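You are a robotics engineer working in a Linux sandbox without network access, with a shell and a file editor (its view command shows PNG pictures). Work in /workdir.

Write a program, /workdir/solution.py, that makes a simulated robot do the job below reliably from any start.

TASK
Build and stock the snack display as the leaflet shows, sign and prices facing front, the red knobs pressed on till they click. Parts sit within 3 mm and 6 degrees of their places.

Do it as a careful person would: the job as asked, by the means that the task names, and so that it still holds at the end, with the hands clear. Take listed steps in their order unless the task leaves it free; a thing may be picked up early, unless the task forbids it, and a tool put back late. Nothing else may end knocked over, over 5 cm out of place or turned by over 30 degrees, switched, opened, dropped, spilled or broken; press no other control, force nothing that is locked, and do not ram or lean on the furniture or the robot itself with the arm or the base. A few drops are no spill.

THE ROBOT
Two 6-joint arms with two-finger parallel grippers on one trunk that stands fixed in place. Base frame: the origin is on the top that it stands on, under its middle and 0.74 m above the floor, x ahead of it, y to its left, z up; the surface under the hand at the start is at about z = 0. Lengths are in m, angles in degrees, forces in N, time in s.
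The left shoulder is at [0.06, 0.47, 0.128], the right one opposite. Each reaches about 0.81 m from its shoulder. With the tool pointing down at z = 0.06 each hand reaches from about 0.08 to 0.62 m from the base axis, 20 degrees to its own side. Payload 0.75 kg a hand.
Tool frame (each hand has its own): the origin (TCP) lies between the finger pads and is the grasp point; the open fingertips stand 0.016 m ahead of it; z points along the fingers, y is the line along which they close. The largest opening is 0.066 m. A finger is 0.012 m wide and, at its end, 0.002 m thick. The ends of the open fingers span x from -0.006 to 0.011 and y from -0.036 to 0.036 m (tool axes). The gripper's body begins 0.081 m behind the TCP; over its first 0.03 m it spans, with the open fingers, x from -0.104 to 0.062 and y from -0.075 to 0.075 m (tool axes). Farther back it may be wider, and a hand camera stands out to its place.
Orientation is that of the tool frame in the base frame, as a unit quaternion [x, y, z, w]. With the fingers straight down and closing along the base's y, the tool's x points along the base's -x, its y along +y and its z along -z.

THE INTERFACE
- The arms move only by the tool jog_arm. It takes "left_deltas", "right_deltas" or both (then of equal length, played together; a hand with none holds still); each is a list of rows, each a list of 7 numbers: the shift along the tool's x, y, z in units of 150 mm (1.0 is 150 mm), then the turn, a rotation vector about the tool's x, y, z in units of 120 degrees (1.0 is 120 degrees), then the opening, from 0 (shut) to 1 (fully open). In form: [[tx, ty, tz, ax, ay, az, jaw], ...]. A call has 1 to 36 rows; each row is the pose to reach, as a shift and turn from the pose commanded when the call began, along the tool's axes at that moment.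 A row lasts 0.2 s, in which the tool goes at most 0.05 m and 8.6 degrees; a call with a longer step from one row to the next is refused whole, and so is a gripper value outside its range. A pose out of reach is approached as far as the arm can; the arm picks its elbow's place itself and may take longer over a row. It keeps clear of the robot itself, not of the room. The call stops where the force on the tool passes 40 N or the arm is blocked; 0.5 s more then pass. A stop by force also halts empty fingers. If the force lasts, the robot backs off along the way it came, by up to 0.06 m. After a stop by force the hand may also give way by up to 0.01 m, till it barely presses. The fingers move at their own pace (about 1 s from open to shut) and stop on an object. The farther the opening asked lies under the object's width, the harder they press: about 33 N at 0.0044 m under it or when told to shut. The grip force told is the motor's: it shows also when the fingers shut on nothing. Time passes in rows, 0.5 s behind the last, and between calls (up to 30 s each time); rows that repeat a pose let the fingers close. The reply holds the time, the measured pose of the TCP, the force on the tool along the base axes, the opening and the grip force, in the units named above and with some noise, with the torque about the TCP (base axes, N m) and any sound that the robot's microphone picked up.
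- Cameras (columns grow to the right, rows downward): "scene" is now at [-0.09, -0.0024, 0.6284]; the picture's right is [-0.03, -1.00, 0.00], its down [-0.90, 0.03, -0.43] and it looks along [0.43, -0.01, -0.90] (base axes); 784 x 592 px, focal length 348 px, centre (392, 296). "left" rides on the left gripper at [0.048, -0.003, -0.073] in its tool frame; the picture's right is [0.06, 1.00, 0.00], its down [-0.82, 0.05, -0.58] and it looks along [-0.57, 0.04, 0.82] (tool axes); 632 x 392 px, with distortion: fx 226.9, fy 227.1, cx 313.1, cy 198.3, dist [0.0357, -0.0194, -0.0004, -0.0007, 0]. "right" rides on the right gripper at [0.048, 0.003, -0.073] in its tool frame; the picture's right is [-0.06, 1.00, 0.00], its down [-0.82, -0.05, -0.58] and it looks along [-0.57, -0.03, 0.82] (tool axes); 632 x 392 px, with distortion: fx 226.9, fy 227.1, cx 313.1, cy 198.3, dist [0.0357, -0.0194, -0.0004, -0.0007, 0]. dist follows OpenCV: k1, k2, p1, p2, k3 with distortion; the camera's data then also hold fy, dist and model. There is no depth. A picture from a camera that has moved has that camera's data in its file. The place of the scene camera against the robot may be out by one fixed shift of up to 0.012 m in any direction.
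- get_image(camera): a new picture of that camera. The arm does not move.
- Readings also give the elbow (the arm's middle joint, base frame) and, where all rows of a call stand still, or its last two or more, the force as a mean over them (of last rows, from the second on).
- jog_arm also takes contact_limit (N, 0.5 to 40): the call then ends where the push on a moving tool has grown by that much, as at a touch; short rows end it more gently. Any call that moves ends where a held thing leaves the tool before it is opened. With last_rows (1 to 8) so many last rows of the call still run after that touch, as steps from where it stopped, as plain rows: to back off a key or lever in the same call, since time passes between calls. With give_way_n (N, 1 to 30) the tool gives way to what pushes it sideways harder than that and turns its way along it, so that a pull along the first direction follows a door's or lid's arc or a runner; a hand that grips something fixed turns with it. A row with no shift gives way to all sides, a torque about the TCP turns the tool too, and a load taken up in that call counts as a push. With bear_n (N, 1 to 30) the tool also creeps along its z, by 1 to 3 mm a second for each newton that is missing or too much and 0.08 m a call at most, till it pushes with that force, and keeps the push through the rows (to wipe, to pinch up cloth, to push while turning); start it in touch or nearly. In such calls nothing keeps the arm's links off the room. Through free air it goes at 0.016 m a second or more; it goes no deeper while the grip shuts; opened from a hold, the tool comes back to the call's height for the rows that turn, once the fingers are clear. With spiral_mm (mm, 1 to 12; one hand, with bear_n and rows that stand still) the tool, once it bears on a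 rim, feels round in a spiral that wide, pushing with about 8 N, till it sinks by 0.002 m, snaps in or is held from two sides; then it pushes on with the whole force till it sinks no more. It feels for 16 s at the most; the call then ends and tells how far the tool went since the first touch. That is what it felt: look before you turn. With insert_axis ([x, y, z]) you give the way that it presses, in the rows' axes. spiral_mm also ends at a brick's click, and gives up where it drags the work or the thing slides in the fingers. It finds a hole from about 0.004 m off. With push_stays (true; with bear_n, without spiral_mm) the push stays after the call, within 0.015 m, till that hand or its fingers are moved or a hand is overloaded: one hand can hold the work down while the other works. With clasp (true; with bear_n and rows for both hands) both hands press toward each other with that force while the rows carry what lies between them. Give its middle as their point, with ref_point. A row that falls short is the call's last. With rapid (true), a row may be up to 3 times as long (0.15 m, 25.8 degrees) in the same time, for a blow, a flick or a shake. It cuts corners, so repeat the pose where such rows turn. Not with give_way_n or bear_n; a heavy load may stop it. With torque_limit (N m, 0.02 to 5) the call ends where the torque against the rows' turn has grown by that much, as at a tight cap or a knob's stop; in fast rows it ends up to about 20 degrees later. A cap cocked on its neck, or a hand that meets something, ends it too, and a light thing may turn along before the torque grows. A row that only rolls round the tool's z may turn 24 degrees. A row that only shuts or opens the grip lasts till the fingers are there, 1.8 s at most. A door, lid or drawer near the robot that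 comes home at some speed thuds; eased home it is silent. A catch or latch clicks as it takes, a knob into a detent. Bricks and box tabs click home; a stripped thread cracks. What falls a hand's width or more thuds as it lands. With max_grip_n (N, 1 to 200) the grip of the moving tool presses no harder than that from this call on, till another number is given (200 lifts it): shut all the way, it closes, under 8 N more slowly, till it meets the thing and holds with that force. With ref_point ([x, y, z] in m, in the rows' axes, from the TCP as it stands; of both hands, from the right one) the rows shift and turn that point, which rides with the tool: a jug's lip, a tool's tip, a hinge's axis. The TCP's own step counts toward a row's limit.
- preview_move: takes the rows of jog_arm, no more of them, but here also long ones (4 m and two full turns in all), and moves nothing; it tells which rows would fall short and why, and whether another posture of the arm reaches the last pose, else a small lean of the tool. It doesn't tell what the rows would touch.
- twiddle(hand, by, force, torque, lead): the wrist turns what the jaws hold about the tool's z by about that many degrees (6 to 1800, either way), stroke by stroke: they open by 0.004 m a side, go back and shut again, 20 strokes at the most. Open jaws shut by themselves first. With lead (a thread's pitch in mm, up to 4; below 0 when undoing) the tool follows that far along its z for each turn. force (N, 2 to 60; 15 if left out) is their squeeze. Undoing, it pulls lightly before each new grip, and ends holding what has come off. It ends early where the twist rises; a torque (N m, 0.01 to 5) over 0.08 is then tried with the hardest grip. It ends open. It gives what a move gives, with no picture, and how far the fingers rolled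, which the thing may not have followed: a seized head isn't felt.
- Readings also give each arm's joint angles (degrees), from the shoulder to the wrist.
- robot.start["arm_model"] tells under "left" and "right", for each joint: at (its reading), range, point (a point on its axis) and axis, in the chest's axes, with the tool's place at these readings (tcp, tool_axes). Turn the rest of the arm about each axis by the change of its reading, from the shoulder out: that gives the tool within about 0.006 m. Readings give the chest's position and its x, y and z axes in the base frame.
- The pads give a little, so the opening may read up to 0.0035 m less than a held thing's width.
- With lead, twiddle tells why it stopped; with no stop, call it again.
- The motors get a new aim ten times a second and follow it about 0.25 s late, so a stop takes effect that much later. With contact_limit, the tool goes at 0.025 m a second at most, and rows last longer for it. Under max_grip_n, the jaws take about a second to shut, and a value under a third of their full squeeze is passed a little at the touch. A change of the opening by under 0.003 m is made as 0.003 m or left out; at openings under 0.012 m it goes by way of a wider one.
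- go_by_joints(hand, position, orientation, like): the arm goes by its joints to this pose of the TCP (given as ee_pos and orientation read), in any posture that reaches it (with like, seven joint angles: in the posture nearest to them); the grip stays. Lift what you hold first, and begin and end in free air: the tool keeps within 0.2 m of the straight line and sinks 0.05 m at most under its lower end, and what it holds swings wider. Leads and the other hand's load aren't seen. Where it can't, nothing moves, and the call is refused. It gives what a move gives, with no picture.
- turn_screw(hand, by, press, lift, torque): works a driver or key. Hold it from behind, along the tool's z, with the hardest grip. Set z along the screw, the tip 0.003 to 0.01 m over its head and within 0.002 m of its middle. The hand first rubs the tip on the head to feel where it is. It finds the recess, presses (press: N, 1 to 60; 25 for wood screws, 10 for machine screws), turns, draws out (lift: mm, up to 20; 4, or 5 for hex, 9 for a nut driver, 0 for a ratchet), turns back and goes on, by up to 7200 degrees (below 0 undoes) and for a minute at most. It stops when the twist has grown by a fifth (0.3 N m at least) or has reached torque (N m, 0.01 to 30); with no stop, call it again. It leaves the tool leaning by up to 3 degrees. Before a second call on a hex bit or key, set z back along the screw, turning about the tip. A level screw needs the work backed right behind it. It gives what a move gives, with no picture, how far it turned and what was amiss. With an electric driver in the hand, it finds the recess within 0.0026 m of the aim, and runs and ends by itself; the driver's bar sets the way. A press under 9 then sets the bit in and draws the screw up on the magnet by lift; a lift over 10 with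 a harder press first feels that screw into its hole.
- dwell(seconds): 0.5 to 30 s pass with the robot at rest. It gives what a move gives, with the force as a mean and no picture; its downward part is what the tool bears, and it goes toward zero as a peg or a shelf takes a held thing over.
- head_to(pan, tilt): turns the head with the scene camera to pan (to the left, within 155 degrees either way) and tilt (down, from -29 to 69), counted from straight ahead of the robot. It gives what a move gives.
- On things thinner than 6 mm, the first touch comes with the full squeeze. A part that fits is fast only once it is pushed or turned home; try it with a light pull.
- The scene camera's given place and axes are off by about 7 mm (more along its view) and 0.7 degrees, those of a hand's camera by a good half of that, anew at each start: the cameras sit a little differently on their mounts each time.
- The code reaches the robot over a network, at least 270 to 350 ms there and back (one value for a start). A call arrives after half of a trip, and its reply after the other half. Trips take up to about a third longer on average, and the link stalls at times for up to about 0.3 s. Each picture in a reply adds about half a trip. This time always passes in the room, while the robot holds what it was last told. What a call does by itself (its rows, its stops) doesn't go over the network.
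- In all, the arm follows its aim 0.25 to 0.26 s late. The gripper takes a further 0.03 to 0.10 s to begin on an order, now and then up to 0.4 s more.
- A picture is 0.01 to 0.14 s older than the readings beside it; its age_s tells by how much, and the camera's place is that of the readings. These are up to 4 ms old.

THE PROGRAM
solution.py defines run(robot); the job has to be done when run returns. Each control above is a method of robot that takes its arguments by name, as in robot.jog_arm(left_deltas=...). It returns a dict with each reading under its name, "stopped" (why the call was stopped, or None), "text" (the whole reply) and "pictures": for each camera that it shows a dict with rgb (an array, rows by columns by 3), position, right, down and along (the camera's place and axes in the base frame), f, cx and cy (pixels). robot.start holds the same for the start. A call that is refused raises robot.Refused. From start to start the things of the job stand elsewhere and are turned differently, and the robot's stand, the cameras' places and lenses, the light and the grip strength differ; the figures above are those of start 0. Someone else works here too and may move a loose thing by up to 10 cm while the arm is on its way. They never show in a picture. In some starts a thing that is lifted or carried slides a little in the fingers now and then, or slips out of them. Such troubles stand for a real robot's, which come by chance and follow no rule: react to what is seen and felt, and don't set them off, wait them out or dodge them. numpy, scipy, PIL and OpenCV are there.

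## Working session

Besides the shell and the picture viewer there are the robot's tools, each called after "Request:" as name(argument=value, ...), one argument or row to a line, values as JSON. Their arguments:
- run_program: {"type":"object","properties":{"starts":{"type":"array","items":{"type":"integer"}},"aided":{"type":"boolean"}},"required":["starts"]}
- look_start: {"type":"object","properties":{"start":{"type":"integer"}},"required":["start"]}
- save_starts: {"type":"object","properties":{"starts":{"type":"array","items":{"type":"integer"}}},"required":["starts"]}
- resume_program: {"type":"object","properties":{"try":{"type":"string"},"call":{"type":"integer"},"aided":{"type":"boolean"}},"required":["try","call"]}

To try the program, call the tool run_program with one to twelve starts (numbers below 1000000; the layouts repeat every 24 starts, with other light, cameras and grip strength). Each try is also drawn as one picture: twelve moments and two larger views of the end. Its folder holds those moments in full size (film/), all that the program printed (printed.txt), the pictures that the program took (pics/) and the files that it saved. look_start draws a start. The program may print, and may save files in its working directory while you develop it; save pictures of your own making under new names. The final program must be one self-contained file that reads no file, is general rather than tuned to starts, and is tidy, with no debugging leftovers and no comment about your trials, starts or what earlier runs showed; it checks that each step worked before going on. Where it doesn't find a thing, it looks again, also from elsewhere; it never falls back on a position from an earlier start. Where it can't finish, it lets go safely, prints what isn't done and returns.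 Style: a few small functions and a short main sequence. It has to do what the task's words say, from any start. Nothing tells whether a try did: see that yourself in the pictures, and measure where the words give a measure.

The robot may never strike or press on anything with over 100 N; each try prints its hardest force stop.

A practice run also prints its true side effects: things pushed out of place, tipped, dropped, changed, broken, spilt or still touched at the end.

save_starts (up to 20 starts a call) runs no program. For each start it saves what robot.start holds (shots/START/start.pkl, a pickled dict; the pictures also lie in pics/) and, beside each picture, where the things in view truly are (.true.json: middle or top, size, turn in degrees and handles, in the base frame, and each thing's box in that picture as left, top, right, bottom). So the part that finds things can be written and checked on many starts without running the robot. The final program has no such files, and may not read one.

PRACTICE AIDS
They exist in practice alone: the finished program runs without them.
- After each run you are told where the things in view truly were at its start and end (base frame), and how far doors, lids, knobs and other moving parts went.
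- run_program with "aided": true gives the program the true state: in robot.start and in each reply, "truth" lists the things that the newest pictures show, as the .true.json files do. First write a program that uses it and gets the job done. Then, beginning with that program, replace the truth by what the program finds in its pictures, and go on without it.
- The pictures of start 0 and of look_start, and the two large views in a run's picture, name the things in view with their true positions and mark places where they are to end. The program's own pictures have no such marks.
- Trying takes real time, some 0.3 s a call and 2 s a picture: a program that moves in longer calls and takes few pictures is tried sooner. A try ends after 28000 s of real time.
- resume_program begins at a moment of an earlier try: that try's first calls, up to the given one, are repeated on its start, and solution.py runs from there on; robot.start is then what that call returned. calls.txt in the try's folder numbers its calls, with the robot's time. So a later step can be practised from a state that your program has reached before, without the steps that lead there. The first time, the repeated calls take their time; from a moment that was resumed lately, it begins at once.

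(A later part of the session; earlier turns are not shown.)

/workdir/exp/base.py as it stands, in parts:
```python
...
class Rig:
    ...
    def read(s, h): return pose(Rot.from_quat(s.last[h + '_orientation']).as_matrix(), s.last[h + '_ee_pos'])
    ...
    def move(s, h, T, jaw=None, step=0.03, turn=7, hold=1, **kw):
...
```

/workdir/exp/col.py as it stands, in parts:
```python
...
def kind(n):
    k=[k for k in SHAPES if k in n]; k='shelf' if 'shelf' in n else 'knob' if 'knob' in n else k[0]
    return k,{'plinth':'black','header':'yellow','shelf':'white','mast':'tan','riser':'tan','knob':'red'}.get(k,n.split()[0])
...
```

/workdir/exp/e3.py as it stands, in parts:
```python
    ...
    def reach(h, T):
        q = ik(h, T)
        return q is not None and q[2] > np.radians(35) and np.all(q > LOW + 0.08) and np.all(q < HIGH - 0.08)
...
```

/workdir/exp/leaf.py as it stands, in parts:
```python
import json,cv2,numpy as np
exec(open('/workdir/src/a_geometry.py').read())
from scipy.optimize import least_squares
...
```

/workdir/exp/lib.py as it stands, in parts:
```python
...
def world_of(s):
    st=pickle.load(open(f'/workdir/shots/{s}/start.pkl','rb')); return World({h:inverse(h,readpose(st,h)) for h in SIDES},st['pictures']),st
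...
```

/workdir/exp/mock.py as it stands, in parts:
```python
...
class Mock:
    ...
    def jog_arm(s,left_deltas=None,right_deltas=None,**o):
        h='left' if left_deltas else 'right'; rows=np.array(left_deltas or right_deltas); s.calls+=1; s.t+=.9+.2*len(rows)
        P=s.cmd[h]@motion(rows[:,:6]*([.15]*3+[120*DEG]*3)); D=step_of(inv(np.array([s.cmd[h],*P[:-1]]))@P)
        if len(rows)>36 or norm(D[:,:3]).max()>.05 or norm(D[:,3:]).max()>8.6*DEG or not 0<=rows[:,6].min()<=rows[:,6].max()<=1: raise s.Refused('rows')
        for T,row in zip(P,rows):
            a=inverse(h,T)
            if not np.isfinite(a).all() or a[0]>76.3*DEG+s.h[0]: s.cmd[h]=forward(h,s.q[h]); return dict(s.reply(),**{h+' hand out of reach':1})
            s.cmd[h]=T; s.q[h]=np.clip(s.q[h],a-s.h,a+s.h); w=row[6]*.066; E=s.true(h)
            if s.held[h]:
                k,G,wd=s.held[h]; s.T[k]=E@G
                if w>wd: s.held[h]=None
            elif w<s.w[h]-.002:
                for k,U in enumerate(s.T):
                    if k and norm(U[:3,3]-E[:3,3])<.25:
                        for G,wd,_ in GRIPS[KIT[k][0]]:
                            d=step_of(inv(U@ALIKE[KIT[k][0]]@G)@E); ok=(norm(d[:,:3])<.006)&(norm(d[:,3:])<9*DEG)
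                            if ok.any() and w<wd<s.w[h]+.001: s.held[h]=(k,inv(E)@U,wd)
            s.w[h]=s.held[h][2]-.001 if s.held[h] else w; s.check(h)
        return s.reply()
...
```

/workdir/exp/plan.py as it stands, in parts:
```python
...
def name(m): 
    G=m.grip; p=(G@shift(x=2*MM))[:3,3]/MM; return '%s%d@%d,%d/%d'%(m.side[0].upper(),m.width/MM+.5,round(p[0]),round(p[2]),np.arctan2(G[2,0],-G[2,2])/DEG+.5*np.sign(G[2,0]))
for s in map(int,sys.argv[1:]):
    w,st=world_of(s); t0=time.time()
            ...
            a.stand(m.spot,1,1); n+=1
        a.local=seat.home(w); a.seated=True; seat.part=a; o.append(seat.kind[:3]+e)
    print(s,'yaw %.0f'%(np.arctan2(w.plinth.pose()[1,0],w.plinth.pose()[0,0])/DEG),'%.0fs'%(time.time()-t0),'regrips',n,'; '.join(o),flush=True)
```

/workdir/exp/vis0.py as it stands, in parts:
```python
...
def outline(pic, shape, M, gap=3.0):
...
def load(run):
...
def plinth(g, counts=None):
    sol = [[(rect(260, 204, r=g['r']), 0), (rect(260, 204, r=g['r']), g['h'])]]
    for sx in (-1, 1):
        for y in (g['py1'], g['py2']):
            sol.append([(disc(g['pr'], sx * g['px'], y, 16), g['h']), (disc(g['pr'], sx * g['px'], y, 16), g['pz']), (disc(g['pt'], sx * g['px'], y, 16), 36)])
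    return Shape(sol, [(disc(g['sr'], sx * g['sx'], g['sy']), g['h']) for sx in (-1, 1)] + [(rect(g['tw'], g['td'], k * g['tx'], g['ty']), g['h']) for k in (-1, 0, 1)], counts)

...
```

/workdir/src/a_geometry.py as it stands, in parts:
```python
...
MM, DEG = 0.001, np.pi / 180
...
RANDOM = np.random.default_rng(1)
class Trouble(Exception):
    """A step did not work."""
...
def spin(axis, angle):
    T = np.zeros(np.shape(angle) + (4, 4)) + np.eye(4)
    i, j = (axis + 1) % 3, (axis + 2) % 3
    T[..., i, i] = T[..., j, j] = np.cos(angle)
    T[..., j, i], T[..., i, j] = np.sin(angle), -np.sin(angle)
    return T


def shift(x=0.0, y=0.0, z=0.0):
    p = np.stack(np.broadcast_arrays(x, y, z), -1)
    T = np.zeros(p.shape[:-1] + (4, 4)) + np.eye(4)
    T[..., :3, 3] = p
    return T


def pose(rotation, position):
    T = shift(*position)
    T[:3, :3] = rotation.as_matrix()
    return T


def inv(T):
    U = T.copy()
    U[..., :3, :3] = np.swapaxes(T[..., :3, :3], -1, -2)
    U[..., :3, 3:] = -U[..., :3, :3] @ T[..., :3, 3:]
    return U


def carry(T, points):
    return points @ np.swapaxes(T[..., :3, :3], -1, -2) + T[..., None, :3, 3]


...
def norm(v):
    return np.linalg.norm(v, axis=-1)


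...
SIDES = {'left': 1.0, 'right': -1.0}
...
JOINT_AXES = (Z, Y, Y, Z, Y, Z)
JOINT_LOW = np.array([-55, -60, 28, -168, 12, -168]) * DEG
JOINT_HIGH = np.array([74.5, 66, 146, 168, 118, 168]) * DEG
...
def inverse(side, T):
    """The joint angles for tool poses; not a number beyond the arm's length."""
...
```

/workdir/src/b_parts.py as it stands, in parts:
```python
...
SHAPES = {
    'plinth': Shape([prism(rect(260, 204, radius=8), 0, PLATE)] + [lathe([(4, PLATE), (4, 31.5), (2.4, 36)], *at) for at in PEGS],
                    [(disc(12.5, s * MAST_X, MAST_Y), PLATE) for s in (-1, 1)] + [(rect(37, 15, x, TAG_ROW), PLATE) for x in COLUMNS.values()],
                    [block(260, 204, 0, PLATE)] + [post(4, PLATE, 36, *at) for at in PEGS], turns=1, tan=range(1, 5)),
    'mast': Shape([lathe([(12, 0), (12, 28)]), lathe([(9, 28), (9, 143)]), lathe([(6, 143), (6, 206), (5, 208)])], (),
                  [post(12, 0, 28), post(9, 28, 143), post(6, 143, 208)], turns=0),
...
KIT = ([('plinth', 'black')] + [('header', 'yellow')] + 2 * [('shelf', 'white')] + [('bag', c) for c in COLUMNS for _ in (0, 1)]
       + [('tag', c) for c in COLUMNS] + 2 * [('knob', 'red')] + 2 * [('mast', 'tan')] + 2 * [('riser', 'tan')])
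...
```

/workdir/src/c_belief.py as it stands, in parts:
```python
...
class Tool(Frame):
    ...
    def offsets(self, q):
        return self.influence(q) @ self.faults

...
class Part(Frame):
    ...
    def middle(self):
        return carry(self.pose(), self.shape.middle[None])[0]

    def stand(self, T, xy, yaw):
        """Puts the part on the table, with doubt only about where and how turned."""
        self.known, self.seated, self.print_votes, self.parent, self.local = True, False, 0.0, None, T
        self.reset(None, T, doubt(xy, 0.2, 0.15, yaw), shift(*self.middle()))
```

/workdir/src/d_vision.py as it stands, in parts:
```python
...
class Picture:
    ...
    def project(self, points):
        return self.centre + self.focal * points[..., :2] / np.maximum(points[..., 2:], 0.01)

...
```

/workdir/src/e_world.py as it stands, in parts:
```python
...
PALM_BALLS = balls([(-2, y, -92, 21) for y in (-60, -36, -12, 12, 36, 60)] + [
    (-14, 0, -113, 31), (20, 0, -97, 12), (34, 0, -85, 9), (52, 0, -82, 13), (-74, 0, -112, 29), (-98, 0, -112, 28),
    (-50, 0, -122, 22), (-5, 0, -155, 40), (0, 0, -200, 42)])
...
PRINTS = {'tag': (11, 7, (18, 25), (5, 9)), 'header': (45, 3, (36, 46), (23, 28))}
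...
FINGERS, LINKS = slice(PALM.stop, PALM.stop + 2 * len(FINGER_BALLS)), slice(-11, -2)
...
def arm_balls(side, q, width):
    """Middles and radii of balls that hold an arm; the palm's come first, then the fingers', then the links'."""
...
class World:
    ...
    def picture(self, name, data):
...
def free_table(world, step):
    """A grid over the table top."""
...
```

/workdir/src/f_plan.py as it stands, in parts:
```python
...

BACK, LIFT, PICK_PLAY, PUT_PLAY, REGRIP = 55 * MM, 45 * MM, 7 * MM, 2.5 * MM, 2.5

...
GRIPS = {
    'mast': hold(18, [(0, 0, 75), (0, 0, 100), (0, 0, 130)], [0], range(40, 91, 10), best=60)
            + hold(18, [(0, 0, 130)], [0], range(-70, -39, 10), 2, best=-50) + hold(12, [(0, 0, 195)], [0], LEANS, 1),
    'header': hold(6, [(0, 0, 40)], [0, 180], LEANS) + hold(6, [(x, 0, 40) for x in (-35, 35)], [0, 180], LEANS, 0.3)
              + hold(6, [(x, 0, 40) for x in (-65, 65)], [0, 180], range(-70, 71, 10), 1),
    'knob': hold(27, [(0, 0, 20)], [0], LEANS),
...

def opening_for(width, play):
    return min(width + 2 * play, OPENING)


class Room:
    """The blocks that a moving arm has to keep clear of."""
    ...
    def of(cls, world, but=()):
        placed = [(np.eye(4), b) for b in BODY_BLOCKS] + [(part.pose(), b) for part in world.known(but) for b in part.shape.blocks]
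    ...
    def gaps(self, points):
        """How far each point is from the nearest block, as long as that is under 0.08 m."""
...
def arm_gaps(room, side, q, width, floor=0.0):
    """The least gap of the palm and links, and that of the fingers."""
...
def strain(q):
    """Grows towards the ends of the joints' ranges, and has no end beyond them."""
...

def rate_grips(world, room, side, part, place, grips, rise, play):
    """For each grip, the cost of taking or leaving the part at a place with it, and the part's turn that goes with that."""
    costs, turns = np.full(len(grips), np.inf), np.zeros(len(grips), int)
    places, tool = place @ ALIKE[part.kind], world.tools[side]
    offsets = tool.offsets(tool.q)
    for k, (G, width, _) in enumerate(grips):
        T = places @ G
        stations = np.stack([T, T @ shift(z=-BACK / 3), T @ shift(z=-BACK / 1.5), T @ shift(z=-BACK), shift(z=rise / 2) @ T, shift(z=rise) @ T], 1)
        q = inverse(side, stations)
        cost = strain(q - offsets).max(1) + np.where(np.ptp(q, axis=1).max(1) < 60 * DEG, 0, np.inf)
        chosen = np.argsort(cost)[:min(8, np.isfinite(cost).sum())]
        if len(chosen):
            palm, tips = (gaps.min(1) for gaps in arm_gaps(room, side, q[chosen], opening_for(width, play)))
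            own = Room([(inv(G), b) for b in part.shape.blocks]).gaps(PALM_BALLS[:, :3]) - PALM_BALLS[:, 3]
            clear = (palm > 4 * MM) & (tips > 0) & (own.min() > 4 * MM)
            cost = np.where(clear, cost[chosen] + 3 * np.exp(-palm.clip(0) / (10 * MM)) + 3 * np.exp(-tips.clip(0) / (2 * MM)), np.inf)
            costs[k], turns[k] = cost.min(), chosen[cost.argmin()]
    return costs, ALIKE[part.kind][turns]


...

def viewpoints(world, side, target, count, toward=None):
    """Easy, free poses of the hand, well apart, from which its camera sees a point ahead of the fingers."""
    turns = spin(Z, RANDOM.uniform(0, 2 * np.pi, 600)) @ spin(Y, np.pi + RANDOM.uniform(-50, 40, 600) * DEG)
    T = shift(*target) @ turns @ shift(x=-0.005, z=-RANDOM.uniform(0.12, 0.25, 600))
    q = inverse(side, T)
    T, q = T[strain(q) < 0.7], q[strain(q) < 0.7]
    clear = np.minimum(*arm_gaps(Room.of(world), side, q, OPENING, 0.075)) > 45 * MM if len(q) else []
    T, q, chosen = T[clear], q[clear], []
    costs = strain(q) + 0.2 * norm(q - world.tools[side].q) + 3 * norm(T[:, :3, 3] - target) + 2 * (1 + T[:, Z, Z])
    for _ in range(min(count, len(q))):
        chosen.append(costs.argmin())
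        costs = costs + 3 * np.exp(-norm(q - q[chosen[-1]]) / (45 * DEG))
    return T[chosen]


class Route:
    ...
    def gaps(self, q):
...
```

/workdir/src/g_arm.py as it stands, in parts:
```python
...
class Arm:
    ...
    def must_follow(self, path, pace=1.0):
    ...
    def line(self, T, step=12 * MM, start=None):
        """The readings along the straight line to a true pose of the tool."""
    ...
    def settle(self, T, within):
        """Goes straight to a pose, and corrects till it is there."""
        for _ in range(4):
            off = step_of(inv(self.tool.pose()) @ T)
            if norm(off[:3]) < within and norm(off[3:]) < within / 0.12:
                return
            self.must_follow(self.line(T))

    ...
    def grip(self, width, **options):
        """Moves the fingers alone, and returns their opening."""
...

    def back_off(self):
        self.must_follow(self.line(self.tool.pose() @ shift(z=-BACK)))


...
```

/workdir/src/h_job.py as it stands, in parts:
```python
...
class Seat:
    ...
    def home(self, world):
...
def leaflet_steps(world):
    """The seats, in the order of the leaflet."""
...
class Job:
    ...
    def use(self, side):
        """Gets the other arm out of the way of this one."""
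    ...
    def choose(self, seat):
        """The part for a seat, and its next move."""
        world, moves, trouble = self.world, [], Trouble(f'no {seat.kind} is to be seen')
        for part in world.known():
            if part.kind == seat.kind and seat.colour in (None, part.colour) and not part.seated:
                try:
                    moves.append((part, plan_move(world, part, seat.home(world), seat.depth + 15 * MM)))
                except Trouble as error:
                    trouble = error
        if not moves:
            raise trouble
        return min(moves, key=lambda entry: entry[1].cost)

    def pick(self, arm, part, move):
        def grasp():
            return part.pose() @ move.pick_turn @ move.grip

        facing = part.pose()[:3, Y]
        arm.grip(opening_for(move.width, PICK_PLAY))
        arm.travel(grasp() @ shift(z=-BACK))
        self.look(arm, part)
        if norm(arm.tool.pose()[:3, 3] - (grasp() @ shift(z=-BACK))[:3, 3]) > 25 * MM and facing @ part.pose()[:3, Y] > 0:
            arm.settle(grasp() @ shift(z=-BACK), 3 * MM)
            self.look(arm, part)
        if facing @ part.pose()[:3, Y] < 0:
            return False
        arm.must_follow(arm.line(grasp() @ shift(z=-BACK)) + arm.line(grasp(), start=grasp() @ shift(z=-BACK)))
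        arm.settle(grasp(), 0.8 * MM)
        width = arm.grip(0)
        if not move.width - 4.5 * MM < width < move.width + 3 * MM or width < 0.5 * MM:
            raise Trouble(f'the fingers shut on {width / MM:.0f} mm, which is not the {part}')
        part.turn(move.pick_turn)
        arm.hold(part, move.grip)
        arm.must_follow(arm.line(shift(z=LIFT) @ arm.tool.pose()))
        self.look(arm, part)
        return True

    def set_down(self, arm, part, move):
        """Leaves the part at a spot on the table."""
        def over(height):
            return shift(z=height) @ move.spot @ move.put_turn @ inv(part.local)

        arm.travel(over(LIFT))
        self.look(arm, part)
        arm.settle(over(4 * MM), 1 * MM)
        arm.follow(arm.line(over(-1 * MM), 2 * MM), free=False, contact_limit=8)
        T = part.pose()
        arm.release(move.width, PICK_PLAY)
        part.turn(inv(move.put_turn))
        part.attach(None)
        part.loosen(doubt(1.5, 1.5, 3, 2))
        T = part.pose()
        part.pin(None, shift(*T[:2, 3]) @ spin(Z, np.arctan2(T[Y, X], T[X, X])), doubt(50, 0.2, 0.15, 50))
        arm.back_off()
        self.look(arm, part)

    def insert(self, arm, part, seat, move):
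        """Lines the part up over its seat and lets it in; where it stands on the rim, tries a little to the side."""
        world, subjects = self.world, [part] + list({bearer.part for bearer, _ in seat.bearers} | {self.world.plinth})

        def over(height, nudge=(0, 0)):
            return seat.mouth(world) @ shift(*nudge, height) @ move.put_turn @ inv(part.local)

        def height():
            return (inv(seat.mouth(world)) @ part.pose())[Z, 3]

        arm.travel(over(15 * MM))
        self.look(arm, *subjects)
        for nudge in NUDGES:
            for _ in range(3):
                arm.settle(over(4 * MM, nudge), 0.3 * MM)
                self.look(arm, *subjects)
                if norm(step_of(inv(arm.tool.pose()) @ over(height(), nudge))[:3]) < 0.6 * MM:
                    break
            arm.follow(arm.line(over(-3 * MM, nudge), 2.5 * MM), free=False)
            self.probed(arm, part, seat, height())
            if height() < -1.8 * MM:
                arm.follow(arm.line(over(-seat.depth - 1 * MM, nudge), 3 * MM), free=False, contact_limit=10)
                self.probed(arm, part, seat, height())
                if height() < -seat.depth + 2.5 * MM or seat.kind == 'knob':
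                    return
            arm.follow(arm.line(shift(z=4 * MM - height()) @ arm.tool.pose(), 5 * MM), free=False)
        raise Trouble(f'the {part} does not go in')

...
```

```bash
cd /workdir; python - <<'E'
p='/workdir/src/f_plan.py'; s=open(p).read()
a=s.index('BACK, LIFT'); b=s.index('def opening_for')
s=s[:a]+'''LIFT, PICK_PLAY, PUT_PLAY, REGRIP = 35 * MM, 7 * MM, 2.5 * MM, 2.5
ALIKE = {kind: spin(Z, np.arange(0, 360, 360 if kind in PRINTS else 180 if shape.turns else 15) * DEG) for kind, shape in SHAPES.items()}


class Grip:
    """A pose of the tool on a part, with the fingers' opening there, and how far back they are clear of the part."""

    def __init__(self, kind, pose, width, cost):
        self.pose, self.width, self.cost = pose, width, cost
        points = carry(inv(pose), SHAPES[kind].points)
        between = abs(points[:, X] - 2 * MM) < 10 * MM - 0.3 * points[:, Z].clip(-0.06, 0)
        self.back = np.clip(26 * MM - points[between, Z].min(), 25 * MM, 60 * MM)
        self.sound = np.all(Room([(inv(pose), b) for b in SHAPES[kind].blocks]).gaps(PALM_BALLS[:, :3]) > PALM_BALLS[:, 3] + 4 * MM)


def hold(width, spots, ahead, headings, leans, cost=0.0, best=0):
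    """Grips that pinch the spots (x, z) with the fingers' point ahead of the TCP; with a lean above 0 the camera is on top."""
    return [(shift(x * MM, 0, z * MM) @ spin(Z, heading * DEG) @ spin(Y, np.pi + lean * DEG) @ shift(-2 * MM, 0, -ahead * MM),
             width * MM, cost + ((lean - best) / 50) ** 2) for x, z in spots for heading in headings for lean in leans]


def both(x, z):
    return [(-x, z), (x, z)]


LEANS, SLIGHT = range(-60, 61, 10), range(-30, 31, 10)
HOLDS = {
    'mast': hold(18, [(0, 75), (0, 100), (0, 130)], 0, [0], range(40, 91, 10), best=60)
            + hold(18, [(0, 130)], 0, [0], range(-70, -39, 10), 2, best=-50) + hold(12, [(0, 195)], 0, [0], LEANS, 1),
    'header': hold(6, [(0, 40)], 0, [0, 180], LEANS) + hold(6, both(35, 40), 0, [0, 180], LEANS, 0.3) + hold(6, both(65, 40), 0, [0, 180], LEANS, 1),
    'knob': hold(27, [(0, 18.5)], 3, [0], LEANS),
    'riser': hold(28, [(0, 30)], 3, [0], LEANS),
    'shelf': hold(40, [(0, 16)], 5, [0], LEANS) + hold(40, both(33, 16), 5, [0], LEANS, 0.3) + hold(40, both(66, 16), 5, [0], LEANS, 3)
             + hold(13, both(33, 20), 8, [90], SLIGHT, 1) + hold(27.5, both(106.25, 20), 8, [90], SLIGHT, 4),
    'bag': hold(52, [(0, 45)], 5, [90], LEANS) + hold(52, [(0, 68)], 8, [90], LEANS, 0.3) + hold(26, [(0, 33)], 5, [0], LEANS, 0.5)
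           + hold(3.3, [(0, 76.5)], 11, [0], range(-50, 51, 10), 2),
    'tag': hold(36, [(0, 25)], 8, [90, 270], LEANS) + hold(36, [(0, 27)], 11, [90, 270], range(-15, 16, 5), 1) + hold(14, [(0, 25)], 8, [0, 180], LEANS, 0.3),
}


'''+s[b:]
a=s.index('def rate_grips'); b=s.index('def viewpoints')
s=s[:a]+'''GRIPS = {kind: [grip for grip in (Grip(kind, *entry) for entry in entries) if grip.sound] for kind, entries in HOLDS.items()}


class Use:
    """How a hand takes or leaves a part at a place: with which grip, from which side of the part, and at what cost."""

    def __init__(self, side, grip, turn=None, cost=np.inf):
        self.side, self.grip, self.turn, self.cost = side, grip, turn, cost


def readings(world, side, T):
    tool = world.tools[side]
    return inverse(side, T) - tool.offsets(tool.q)


def rate(world, room, part, place, side, grip, rise=LIFT, play=PICK_PLAY):
    """The best way to use a grip at a place: free and easy on the joints, also on the ways back and up."""
    T = place @ ALIKE[part.kind] @ grip.pose
    stations = np.stack([T, T @ shift(z=-grip.back / 2), T @ shift(z=-grip.back), shift(z=rise / 2) @ T, shift(z=rise) @ T], 1)
    q = readings(world, side, stations)
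    costs = strain(q).max(1) + np.where(np.ptp(q, axis=1).max(1) < 60 * DEG, 0, np.inf)
    chosen = np.argsort(costs)[:np.isfinite(costs).sum()][:12]
    if not len(chosen):
        return Use(side, grip)
    palm, tips = (gaps.min(1) for gaps in arm_gaps(room, side, inverse(side, stations[chosen]), opening_for(grip.width, play)))
    costs = np.where((palm > 3 * MM) & (tips > 0), costs[chosen] + 3 * np.exp(-abs(palm) / (10 * MM)) + 3 * np.exp(-abs(tips) / (2 * MM)), np.inf)
    return Use(side, grip, ALIKE[part.kind][chosen[costs.argmin()]], costs.min())


class Move:
    """One hand takes the part, and leaves it at its seat or at a spot on the table."""

    def __init__(self, cost, take, leave, spot=None):
        self.cost, self.side, self.grip, self.pick_turn, self.put_turn, self.spot = cost, take.side, take.grip, take.turn, leave.turn, spot


def cheapest(options):
    return min(options, key=lambda option: option.cost)


def plan_move(world, part, goal, rise):
    """The next move that gets a part to its goal, by way of a free spot on the table if no one grip suits both ends."""
    room, choices = Room.of(world, [part]), list(itertools.product(SIDES, GRIPS[part.kind]))
    takes = [rate(world, room, part, part.pose(), *choice) for choice in choices]
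    leaves = [rate(world, room, part, goal, *choice, rise, PUT_PLAY) for choice in choices]
    for take, leave in zip(takes, leaves):
        take.cost, leave.cost = take.cost + 0.3 * take.grip.cost, 2 * leave.cost + 0.7 * leave.grip.cost
    if np.isinf(cheapest(leaves).cost):
        raise Trouble(f'no hand can bring the {part} to its place')
    if np.isinf(cheapest(takes).cost):
        raise Trouble(f'no hand can take the {part}')
    best = cheapest(Move(take.cost + leave.cost, take, leave) for take, leave in zip(takes, leaves))
    for _ in range(4):
        if best.cost > cheapest(takes).cost + cheapest(leaves).cost + REGRIP + 1.5:
            best = cheapest([best] + regrips(world, room, part, takes, leaves))
        if best.cost < FAR_FETCHED:
            break
    if np.isinf(best.cost):
        raise Trouble(f'there is no room to grip the {part} anew')
    return best


FAR_FETCHED = 50


def regrips(world, room, part, takes, leaves):
    """Moves to free spots, each with the cost of going on from there; a spot that leads no further is a last resort."""
    spots, ends = free_spots(world, room, part), []
    for uses in (takes, leaves):
        uses = [use for use in uses if np.isfinite(use.cost)]
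        places = spots[:, None] @ ALIKE[part.kind][::1 + len(ALIKE[part.kind]) // 8]
        ends.append((uses, np.array([use.cost + strain(readings(world, use.side, places @ use.grip.pose)).min(1) for use in uses])))
    detour = FAR_FETCHED + 20 * norm(spots[:, :3, 3] - world.plinth.middle())
    hopes = ends[0][1].min(0) + np.minimum(ends[1][1].min(0), detour) + RANDOM.exponential(0.5, len(spots))
    moves = []
    for k in np.argsort(hopes)[:min(14, np.isfinite(hopes).sum())]:
        best = []
        for uses, costs in ends:
            rated = [(uses[i], rate(world, room, part, spots[k], uses[i].side, uses[i].grip)) for i in np.argsort(costs[:, k] + RANDOM.random(len(uses)))[:7]]
            best.append(min(((far.cost + here.cost, far, here) for far, here in rated), key=lambda entry: entry[0]))
        moves.append(Move(best[0][0] + REGRIP + min(best[1][0], detour[k]), *best[0][1:], spots[k]))
    return moves


def free_spots(world, room, part, count=400):
    """Upright poses of the part on the table with free room around it, drawn mostly from where both arms reach."""
    grid = free_table(world, 0.01)
    grid = grid[(grid[:, X] > 0.05) & (grid[:, X] < 0.6) & (abs(grid[:, Y]) < 0.44)]
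    grid = grid[np.argsort(abs(grid[:, Y]) - RANDOM.gumbel(0, 0.1, len(grid)))[:4 * count]]
    spots = shift(*grid.T) @ spin(Z, RANDOM.uniform(0, 2 * np.pi, len(grid)))
    foot = part.shape.outline[part.shape.outline[:, Z] < 8 * MM][::2]
    return spots[room.gaps(carry(spots, foot)).min(1) > 15 * MM][:count]


'''+s[b:]
open(p,'w').write(s)

p='/workdir/src/h_job.py'; s=open(p).read()
s=s.replace("move.pick_turn @ move.grip","move.pick_turn @ move.grip.pose").replace("move.width","move.grip.width").replace("-BACK","-move.grip.back").replace("arm.hold(part, move.grip)","arm.hold(part, move.grip.pose)").replace("arm.back_off()","arm.back_off(move.grip.back)").replace("seat.depth + 15 * MM","seat.depth + 8 * MM").replace("over(15 * MM)","over(8 * MM)")
open(p,'w').write(s)
p='/workdir/src/g_arm.py'; s=open(p).read()
s=s.replace('''    def back_off(self):
        self.must_follow(self.line(self.tool.pose() @ shift(z=-BACK)))''','''    def back_off(self, distance):
        self.must_follow(self.line(self.tool.pose() @ shift(z=-distance)))''')
open(p,'w').write(s)
p='/workdir/src/a_geometry.py'; s=open(p).read()
s=s.replace("[-55, -60, 28,","[-55, -60, 23,")
open(p,'w').write(s)
p='/workdir/exp/plan.py'; s=open(p).read()
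s=s.replace("G=m.grip;","G=m.grip.pose;").replace("m.width","m.grip.width").replace("for _ in range(3)","for _ in range(4)")
s=s.replace("o.append(seat.kind[:3]+e)","o+=[seat.kind[:3]+e] if '-v' in sys.argv or '!' in e or m.cost>7 or e.count('(')>2 else []").replace("map(int,sys.argv[1:])","[int(a) for a in sys.argv[1:] if a!='-v']")
open(p,'w').write(s)
p='/workdir/exp/mock.py'; s=open(p).read()
s=s.replace("for G,wd,_ in GRIPS[KIT[k][0]]:","for G,wd in [(g.pose,g.width) for g in GRIPS[KIT[k][0]]]:")
open(p,'w').write(s)
E
export OMP_NUM_THREADS=1 OPENBLAS_NUM_THREADS=1; (python exp/plan.py `seq 0 11` > /tmp/p1 & python exp/plan.py `seq 12 23` > /tmp/p2; wait; cat /tmp/p1 /tmp/p2)
```

```text
0 yaw -87 9s regrips 2 
1 yaw -89 7s regrips 0 
2 yaw -4 18s regrips 3 she L13@33,28/10(8)
3 yaw -100 11s regrips 2 
4 yaw 91 10s regrips 2 bag !!no hand can take the pink bag; tag !!no hand can bring the green tag to its place
5 yaw -80 11s regrips 4 kno !!no hand can take the knob
6 yaw -88 9s regrips 2 
7 yaw -178 15s regrips 7 
8 yaw 13 11s regrips 3 bag !!no hand can take the blue bag
9 yaw -91 10s regrips 3 
10 yaw -93 8s regrips 1 
11 yaw -179 14s regrips 7 
12 yaw -19 14s regrips 3 
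13 yaw 171 37s regrips 15 tag R36@0,32/30(56) R36@0,32/30(56) R36@0,32/30(56) R36@0,32/30(56); tag R36@0,33/10(56) R36@0,33/20(56) R36@0,32/30(56) R36@0,32/30(56); tag R36@0,33/10(56) R36@0,32/30(55) R36@0,32/30(56) R36@0,32/30(56)
14 yaw -96 9s regrips 1 
15 yaw 0 9s regrips 1 tag !!no hand can bring the blue tag to its place
16 yaw -89 7s regrips 0 mas !!no hand can bring the mast to its place; mas !!no hand can bring the mast to its place; hea !!no hand can bring the header to its place; kno !!no hand can bring the knob to its place; kno !!no hand can bring the knob to its place; ris !!no hand can bring the riser to its place; ris !!no hand can bring the riser to its place; she !!no hand can bring the shelf to its place; bag !!no hand can bring the green bag to its place; bag !!no hand can bring the blue bag to its place; bag !!no hand can take the green bag
17 yaw -85 10s regrips 3 bag !!no hand can take the pink bag
18 yaw -90 9s regrips 2 
19 yaw -90 8s regrips 1 
20 yaw 86 11s regrips 4 
21 yaw -92 11s regrips 4 bag !!no hand can take the blue bag
22 yaw 179 10s regrips 5 bag !!no hand can take the blue bag
23 yaw -90 9s regrips 2 
```

```bash
cd /workdir; cat > exp/why.py <<'E'
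"""python exp/why.py layout 'seat name' take|leave [part index]"""
exec(open('/workdir/exp/lib.py').read())
L=pickle.load(open('/workdir/exp/layouts.pkl','rb'))
def why(s,sname,what,idx=None):
    w,st=world_of(s)
    for a,T in zip(w.parts,L[s]['poses']): a.stand(T,1,1)
    p=w.picture('scene',st['pictures']['scene']); w.leaflet_foot=(p,p.project(carry(inv(p.camera.pose()),L[s]['leaf'])))
    for seat in leaflet_steps(w):
        c=[a for a in w.parts if a.kind==seat.kind and seat.colour in (None,a.colour) and not a.seated]
        if seat.name==sname: break
        a=c[0]; a.local=seat.home(w); a.seated=True; seat.part=a
    for a in c if what=='take' else c[:1]:
        P=a.pose() if what=='take' else seat.home(w); room=Room.of(w,[a]); out=[]
        for h in SIDES:
            for g in GRIPS[a.kind]:
                for U in ALIKE[a.kind]:
                    T=P@U@g.pose; S=np.stack([T,T@shift(z=-g.back),shift(z=.025)@T]); q=inverse(h,S)
                    if not np.isfinite(q).all(): continue
                    over=np.maximum(JOINT_LOW-q,q-JOINT_HIGH).max(0)/DEG; m,r=arm_balls(h,q,opening_for(g.width,.0025)); G=(np.minimum(room.gaps(m),m[...,2])-r).min(0)[:-2]/MM
                    bad=max(over.max(),0)+max(-G[FINGERS].min(),0)+max(3-np.delete(G,np.r_[FINGERS]).min(),0)
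                    out.append((bad,'%s w%d lean%d joint%d over %.0f ball%d gap %.0f'%(h,g.width/MM,np.arctan2(g.pose[2,0],-g.pose[2,2])/DEG,over.argmax(),over.max(),G.argmin(),G.min())))
        print(s,sname,P[:3,3],'yaw %.0f'%(np.arctan2(P[1,0],P[0,0])/DEG),[o[1] for o in sorted(out)[:4]])
for a in sys.argv[1:]: a=a.split(','); why(int(a[0]),*a[1:])
E
python exp/why.py "4,upper pink bag,take" "4,green tag,leave" "5,left knob,take" "8,upper blue bag,take" "15,blue tag,leave" "17,upper pink bag,take" "21,upper blue bag,take" "22,upper blue bag,take"
```

```text
4 upper pink bag [ 0.02 -0.29  0.  ] yaw 159 ['right w3 lean19 joint0 over 4 ball0 gap 24', 'right w3 lean-20 joint0 over 5 ball5 gap 29', 'right w3 lean-29 joint2 over 6 ball5 gap 20', 'right w3 lean29 joint2 over 6 ball0 gap 16']
4 upper pink bag [ 0.27 -0.3   0.  ] yaw 162 ['right w26 lean-20 joint2 over -19 ball9 gap 9', 'right w26 lean-20 joint2 over -5 ball17 gap 20', 'right w26 lean-29 joint2 over -2 ball17 gap 20', 'right w26 lean-9 joint2 over -15 ball17 gap 21']
4 green tag [0.4  0.02 0.01] yaw 91 ['left w36 lean-9 joint0 over -18 ball37 gap -0', 'right w36 lean-9 joint1 over -13 ball37 gap -0', 'left w36 lean-9 joint0 over -18 ball37 gap -1', 'right w36 lean-9 joint1 over -13 ball37 gap -1']
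5 left knob [0.14 0.37 0.  ] yaw -0 ['left w27 lean-40 joint2 over -0 ball42 gap 1', 'left w27 lean29 joint2 over -0 ball17 gap 3', 'left w27 lean29 joint2 over -0 ball41 gap 3', 'left w27 lean29 joint2 over -1 ball15 gap 7']
5 left knob [0.01 0.33 0.  ] yaw -0 ['left w27 lean40 joint2 over 3 ball15 gap 8', 'left w27 lean40 joint0 over 5 ball39 gap 8', 'left w27 lean-50 joint2 over 6 ball37 gap 2', 'left w27 lean29 joint2 over 6 ball39 gap 7']
8 upper blue bag [0.51 0.   0.  ] yaw -60 ['right w52 lean59 joint4 over -7 ball32 gap -0', 'right w52 lean-59 joint4 over -7 ball54 gap -0', 'right w52 lean-50 joint4 over -11 ball55 gap -1', 'right w52 lean49 joint4 over -11 ball32 gap -1']
8 upper blue bag [ 0.04 -0.2   0.  ] yaw 180 ['right w26 lean-29 joint0 over -2 ball17 gap 20', 'right w26 lean-40 joint0 over -7 ball17 gap 20', 'right w26 lean-50 joint0 over -12 ball9 gap 3', 'right w3 lean-29 joint0 over -2 ball9 gap 65']
15 blue tag [ 0.5  -0.09  0.01] yaw 0 ['right w36 lean0 joint2 over -5 ball5 gap 1', 'right w36 lean0 joint2 over -6 ball5 gap 0', 'right w14 lean0 joint2 over -7 ball57 gap -4', 'right w14 lean9 joint1 over -19 ball59 gap -5']
17 upper pink bag [ 0.26 -0.29  0.  ] yaw -139 ['right w26 lean-9 joint2 over -5 ball17 gap 21', 'right w26 lean0 joint2 over -12 ball15 gap 22', 'right w26 lean19 joint2 over -26 ball15 gap 22', 'right w26 lean29 joint4 over -26 ball15 gap 23']
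17 upper pink bag [0.59 0.04 0.  ] yaw -33 ['left w3 lean-29 joint2 over -4 ball68 gap -2', 'left w3 lean-40 joint1 over -21 ball0 gap -16', 'left w3 lean40 joint5 over 0 ball10 gap -27', 'left w26 lean-29 joint1 over -9 ball69 gap -28']
21 upper blue bag [ 0.43 -0.1   0.  ] yaw -127 ['left w52 lean-40 joint0 over -12 ball32 gap 3', 'left w52 lean29 joint2 over -4 ball54 gap 8', 'left w52 lean40 joint0 over -12 ball54 gap 1', 'right w26 lean-29 joint4 over -15 ball17 gap 20']
21 upper blue bag [0.56 0.14 0.  ] yaw 40 ['left w52 lean-9 joint2 over -12 ball68 gap 2', 'left w52 lean9 joint5 over -6 ball69 gap 2', 'left w52 lean-20 joint1 over -26 ball0 gap -6', 'left w52 lean19 joint5 over -9 ball5 gap -11']
22 upper blue bag [ 0.57 -0.07  0.  ] yaw 24 ['left w52 lean49 joint2 over -2 ball5 gap -7', 'right w26 lean-20 joint2 over -3 ball14 gap -9', 'left w52 lean-50 joint2 over 3 ball0 gap -6', 'left w52 lean-59 joint1 over -9 ball0 gap -9']
22 upper blue bag [ 0.18 -0.36  0.  ] yaw 74 ['right w26 lean-20 joint2 over -2 ball17 gap 20', 'right w26 lean-29 joint5 over -3 ball17 gap 20', 'right w3 lean-20 joint2 over -7 ball11 gap 52', 'right w3 lean-29 joint5 over -5 ball9 gap 50']
```

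```bash
cd /workdir; cat exp/keep3.py | head -30; python - <<'E'
import json,numpy as np
np.set_printoptions(suppress=True,linewidth=200,precision=0)
D=json.load(open('runs/009_start9/prev.json'))+json.load(open('runs/009_start12/prev.json'))
n=0
for d in sorted(D,key=lambda d:-d['b'][0])[:60:12]: print(d['h'],np.degrees(d['b']),d['text'][:420]); print()
import pickle
st=pickle.load(open('shots/0/start.pkl','rb')); print([j['range'] for j in st['arm_model']['left']['joints']] if 'joints' in st['arm_model']['left'] else st['arm_model']['left'].keys())
E
```

```text
import json,re,numpy as np,cv2
exec(open('/workdir/src/a_geometry.py').read())
np.set_printoptions(suppress=True,linewidth=200,precision=3)
D=json.load(open('runs/009_start9/prev.json'))+json.load(open('runs/009_start12/prev.json'))
G=[];BAD=[]
for d in D:
    a,b=np.array(d['a']),np.array(d['b']); t=d['text']
    if 'every row' in t: G.append((d['h'],b)); continue
    m=re.search(r"\(row (\d+): the arm would meet the robot's body; short by ([\d.]+) m",t)
    if not m: continue
    k=int(m.group(1)); BAD.append((d['h'],a+(b-a)*k/20)); G.append((d['h'],a+(b-a)*(k-1)/20))
for h in SIDES:
    print(h,np.sort([q[0]/DEG for s,q in G if s==h])[-12:],np.sort([q[0]/DEG for s,q in BAD if s==h])[10:30])
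B=[(-2,y,-92,20) for y in (-60,-36,-12,12,36,60)]+[(-12,0,-115,28),(20,0,-97,10),(52,0,-82,11),(-88,0,-113,28),(-52,0,-122,18),(0,0,-160,35),(0,0,-200,35)]+[(5,s*34,16,2) for s in(-1,1)]+[(0,s*44,-15,12) for s in(-1,1)]+[(0,s*50,-55,24) for s in(-1,1)]
B=np.array(B)*MM
def f(h,q):
    F=links(h,q); P=carry(F[-1],B[:,:3]); pole=(np.hypot(P[:,0]+0.16*P[:,2],P[:,1])-B[:,3]); base=norm(P[:,:2]-shoulder(h)[:2])-B[:,3]
    s,e=F[1][:3,3],F[2][:3,3]; t=np.clip((P-s)@(e-s)/(norm(e-s)**2),0,1); up=norm(P-s-t[:,None]*(e-s))-B[:,3]
    i=base.argmin(); return np.r_[pole.min(),base[i],P[i,2],i,up.min()]
for h,q in BAD:
    if q[0]<76*DEG: print(h[0],(q/DEG).round(),forward(h,q)[:3,3],f(h,q))
A=np.array([f(h,q) for h,q in G]); print(np.sort(A[:,0])[:10],np.sort(A[:,1])[:14],np.sort(A[:,4])[:10])
print(np.sort([q[2]/DEG for h,q in G])[-8:],np.sort([q[4]/DEG for h,q in G])[-8:])
right [161. -50. 167.   1.  73.   7.] right hand would fall short: row 9, 10, 11, 12, 13, 14, 15, 16, 17, 18, 19, 20 (row 9: the arm would meet the robot's body; short by 0.02 m and 5.0 degrees; no clear posture reaches the last pose from here)

right [136. -33. 143. -51.  56. -93.] right hand would fall short: row 11, 12, 13, 14, 15, 16, 17, 18, 19, 20 (row 11: the arm would meet the robot's body; short by 0.019 m and 12.0 degrees; no clear posture reaches the last pose from here)

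right [127.  -2.  91. -36. 110. -66.] right hand would fall short: row 12, 13, 14, 15, 16, 17, 18, 19, 20 (row 12: the arm would meet the robot's body; short by 0.026 m and 11.0 degrees; no clear posture reaches the last pose from here)

right [114. -34. 139.  -0.  75.  70.] right hand would fall short: row 13, 14, 15, 16, 17, 18, 19, 20 (row 13: the arm would meet the robot's body; short by 0.013 m and 2.0 degrees; no clear posture reaches the last pose from here)

right [ 110.  -56.  155.   13.   88. -120.] right hand would fall short: row 13, 14, 15, 16, 17, 18, 19, 20 (row 13: the arm would meet the robot's body; short by 0.004 m and 2.0 degrees; no clear posture reaches the last pose from here)

dict_keys(['at', 'range', 'point', 'axis', 'slides', 'tcp', 'tool_axes'])
```

```bash
cd /workdir; python exp/keep3.py | tail -42; python - <<'E'
import json,numpy as np,pickle,re
np.set_printoptions(suppress=True,linewidth=200,precision=0)
D=json.load(open('runs/009_start9/prev.json'))+json.load(open('runs/009_start12/prev.json'))
from collections import Counter
print(Counter(re.sub(r'[\d.]+','#',d['text'].split('; short by')[-1].split('degrees')[-1]) for d in D))
for d in D:
    if 'every row' in d['text'] and d['b'][0]>1.34: print('OK',np.degrees(d['b']))
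    if 'every' not in d['text'] and 'no clear' not in d['text'] and d['b'][0]>1.34: print('ALT',np.degrees(d['b']),d['text'][-130:]); 
st=pickle.load(open('shots/0/start.pkl','rb')); print(st['arm_model']['left']['range'])
E
```

```text
r [-31. -42. 153.  17.  80.  51.] [ 0.165 -0.467  0.094] [ 0.474  0.035  0.145 17.     0.038]
r [-68. -35. 137.  -6.  89. -11.] [ 0.089 -0.602  0.154] [0.57  0.089 0.245 8.    0.117]
l [-64. -70. 152.   0.  97.  -7.] [0.076 0.504 0.128] [ 0.456  0.002  0.288 11.     0.044]
l [ 48. -41. 150.   6.  73. -91.] [0.129 0.366 0.095] [0.301 0.049 0.189 0.    0.057]
r [ -40.  -28.  157.   37.   67. -126.] [ 0.217 -0.456  0.068] [0.472 0.062 0.145 5.    0.063]
r [-22. -69. 150.  -0.  99.   5.] [ 0.094 -0.484  0.14 ] [ 0.439  0.002  0.3   11.     0.043]
l [  73.   37.   82.   51.   71. -107.] [ 0.064 -0.044  0.05 ] [0.05  0.421 0.117 0.    0.265]
r [-50. -57. 149. -10.  90. -53.] [ 0.082 -0.548  0.134] [ 0.478  0.012  0.184 18.     0.031]
l [  3. -29. 152. -13.  62. 108.] [0.207 0.502 0.062] [0.485 0.072 0.154 5.    0.076]
r [ 23. -40. 152.  18.  81.  41.] [ 0.121 -0.38   0.099] [ 0.366  0.042  0.147 17.     0.045]
r [ 56. -45. 149.  14.  87.  47.] [ 0.066 -0.373  0.12 ] [ 0.315  0.032  0.172 17.     0.044]
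l [ -6. -53. 153.  -0.  80.  68.] [0.152 0.48  0.104] [0.45  0.024 0.196 5.    0.034]
r [-15. -36. 149.   0.  67.  57.] [ 0.201 -0.509  0.088] [0.495 0.083 0.18  0.    0.085]
l [  -2.  -28.  149.   24.   77. -113.] [0.181 0.395 0.091] [0.404 0.069 0.182 0.    0.073]
r [-72. -32. 131.   1.  88.  13.] [ 0.116 -0.625  0.17 ] [0.592 0.114 0.257 8.    0.151]
l [ 35. -36. 149.  -0.  67.  71.] [0.182 0.386 0.088] [0.382 0.075 0.18  5.    0.08 ]
r [-68. -36. 123.  -0.  93.   6.] [ 0.125 -0.631  0.221] [0.592 0.111 0.303 8.    0.172]
r [ 27. -64. 150.   0.  94.  26.] [ 0.109 -0.445  0.135] [0.392 0.013 0.217 8.    0.045]
r [ 74. -34. 146. -23. 102. -31.] [ 0.148 -0.437  0.147] [ 0.303  0.035  0.188 18.     0.047]
l [  5. -35. 160.  38.  60.  71.] [0.177 0.351 0.069] [0.37  0.068 0.146 5.    0.07 ]
r [ 47. -30. 139.   7. 118.   9.] [ 0.072 -0.425  0.187] [ 0.339  0.021  0.18  13.     0.035]
r [ 53. -43. 154.   8.  66. 105.] [ 0.118 -0.349  0.084] [0.328 0.056 0.174 0.    0.065]
r [ 37. -63. 149.  -0.  94.  19.] [ 0.107 -0.434  0.139] [0.378 0.009 0.221 8.    0.051]
l [ 73. -34. 148.  30. 106.  35.] [-0.021  0.405  0.159] [ 0.299  0.026  0.193 18.     0.045]
r [ 35. -35. 148.  -1.  94.  -0.] [ 0.113 -0.435  0.114] [0.369 0.043 0.211 8.    0.064]
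r [ 72. -38. 155.  -0.  63. -42.] [ 0.1   -0.345  0.068] [ 0.253  0.081  0.123 18.     0.081]
r [  2. -36. 152.  -3.  63. -82.] [ 0.207 -0.473  0.076] [0.423 0.066 0.166 5.    0.072]
l [ 33. -45. 152.  -0.  73. -20.] [0.158 0.406 0.093] [0.374 0.059 0.175 8.    0.074]
r [ 59. -58. 142.  14. 110.  37.] [ 0.033 -0.424  0.181] [ 0.349 -0.01   0.23  17.     0.035]
l [-71. -26. 129.   7. 101.  16.] [0.125 0.589 0.177] [ 0.589  0.112  0.165 14.     0.117]
r [-74. -46. 129.   0.  97. -43.] [ 0.094 -0.591  0.217] [ 0.548  0.075  0.272 18.     0.122]
l [  63.   44.   74.   44.   95. -131.] [0.133 0.022 0.041] [ 0.124  0.396  0.073 17.     0.23 ]
l [  5. -20. 150.  34.  80.  29.] [0.152 0.351 0.091] [ 0.36   0.076  0.125 18.     0.076]
l [  66.   11.   89.   28.  112. -113.] [0.102 0.154 0.212] [ 0.163  0.272  0.235 15.     0.2  ]
r [  56.  -76.  153.  -15.   92. -128.] [ 0.132 -0.454  0.139] [ 0.398 -0.019  0.328 12.     0.059]
l [-66. -42. 139.  -5.  86.  80.] [0.098 0.598 0.156] [0.541 0.061 0.252 5.    0.091]
r [  76.   36.   83.   52.   69. -110.] [0.042 0.047 0.059] [0.033 0.42  0.123 5.    0.265]
r [-67. -28. 129.   3. 101.  11.] [ 0.121 -0.587  0.177] [0.582 0.106 0.272 8.    0.121]
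l [-69. -47. 143.  -1.  99.   2.] [0.082 0.536 0.151] [0.509 0.029 0.243 8.    0.067]
r [-68. -44. 132.  -0.  92.  42.] [ 0.111 -0.597  0.197] [ 0.564  0.085  0.252 17.     0.122]
[0.057 0.065 0.07  0.071 0.073 0.075 0.076 0.079 0.082 0.082] [-0.012 -0.009 -0.004 -0.003  0.001  0.004  0.012  0.013  0.018  0.025  0.025  0.026  0.026  0.028] [0.032 0.032 0.046 0.047 0.047 0.048 0.049 0.05  0.05  0.05 ]
[151.785 151.811 154.447 155.524 156.785 158.609 158.663 162.418] [113.397 115.211 115.412 117.451 118.016 118.079 119.527 120.242]
Counter({'every row is in reach': 364, '; no clear posture reaches the last pose from here)': 286, ' about the base axes)': 229, '; another posture of the arm reaches the last pose)': 21})
OK [ 77. -10. 126.  23.  61.  93.]
ALT [118. -66. 138.   0. 109.  70.]  (row 12: the arm would meet the robot's body; short by 0.005 m and 1.0 degrees; another posture of the arm reaches the last pose)
[[-175.0, 175.0], [-104.0, 70.0], [0.0, 0.0], [2.0, 178.0], [-175.0, 175.0], [-105.0, 126.0], [-175.0, 175.0]]
```

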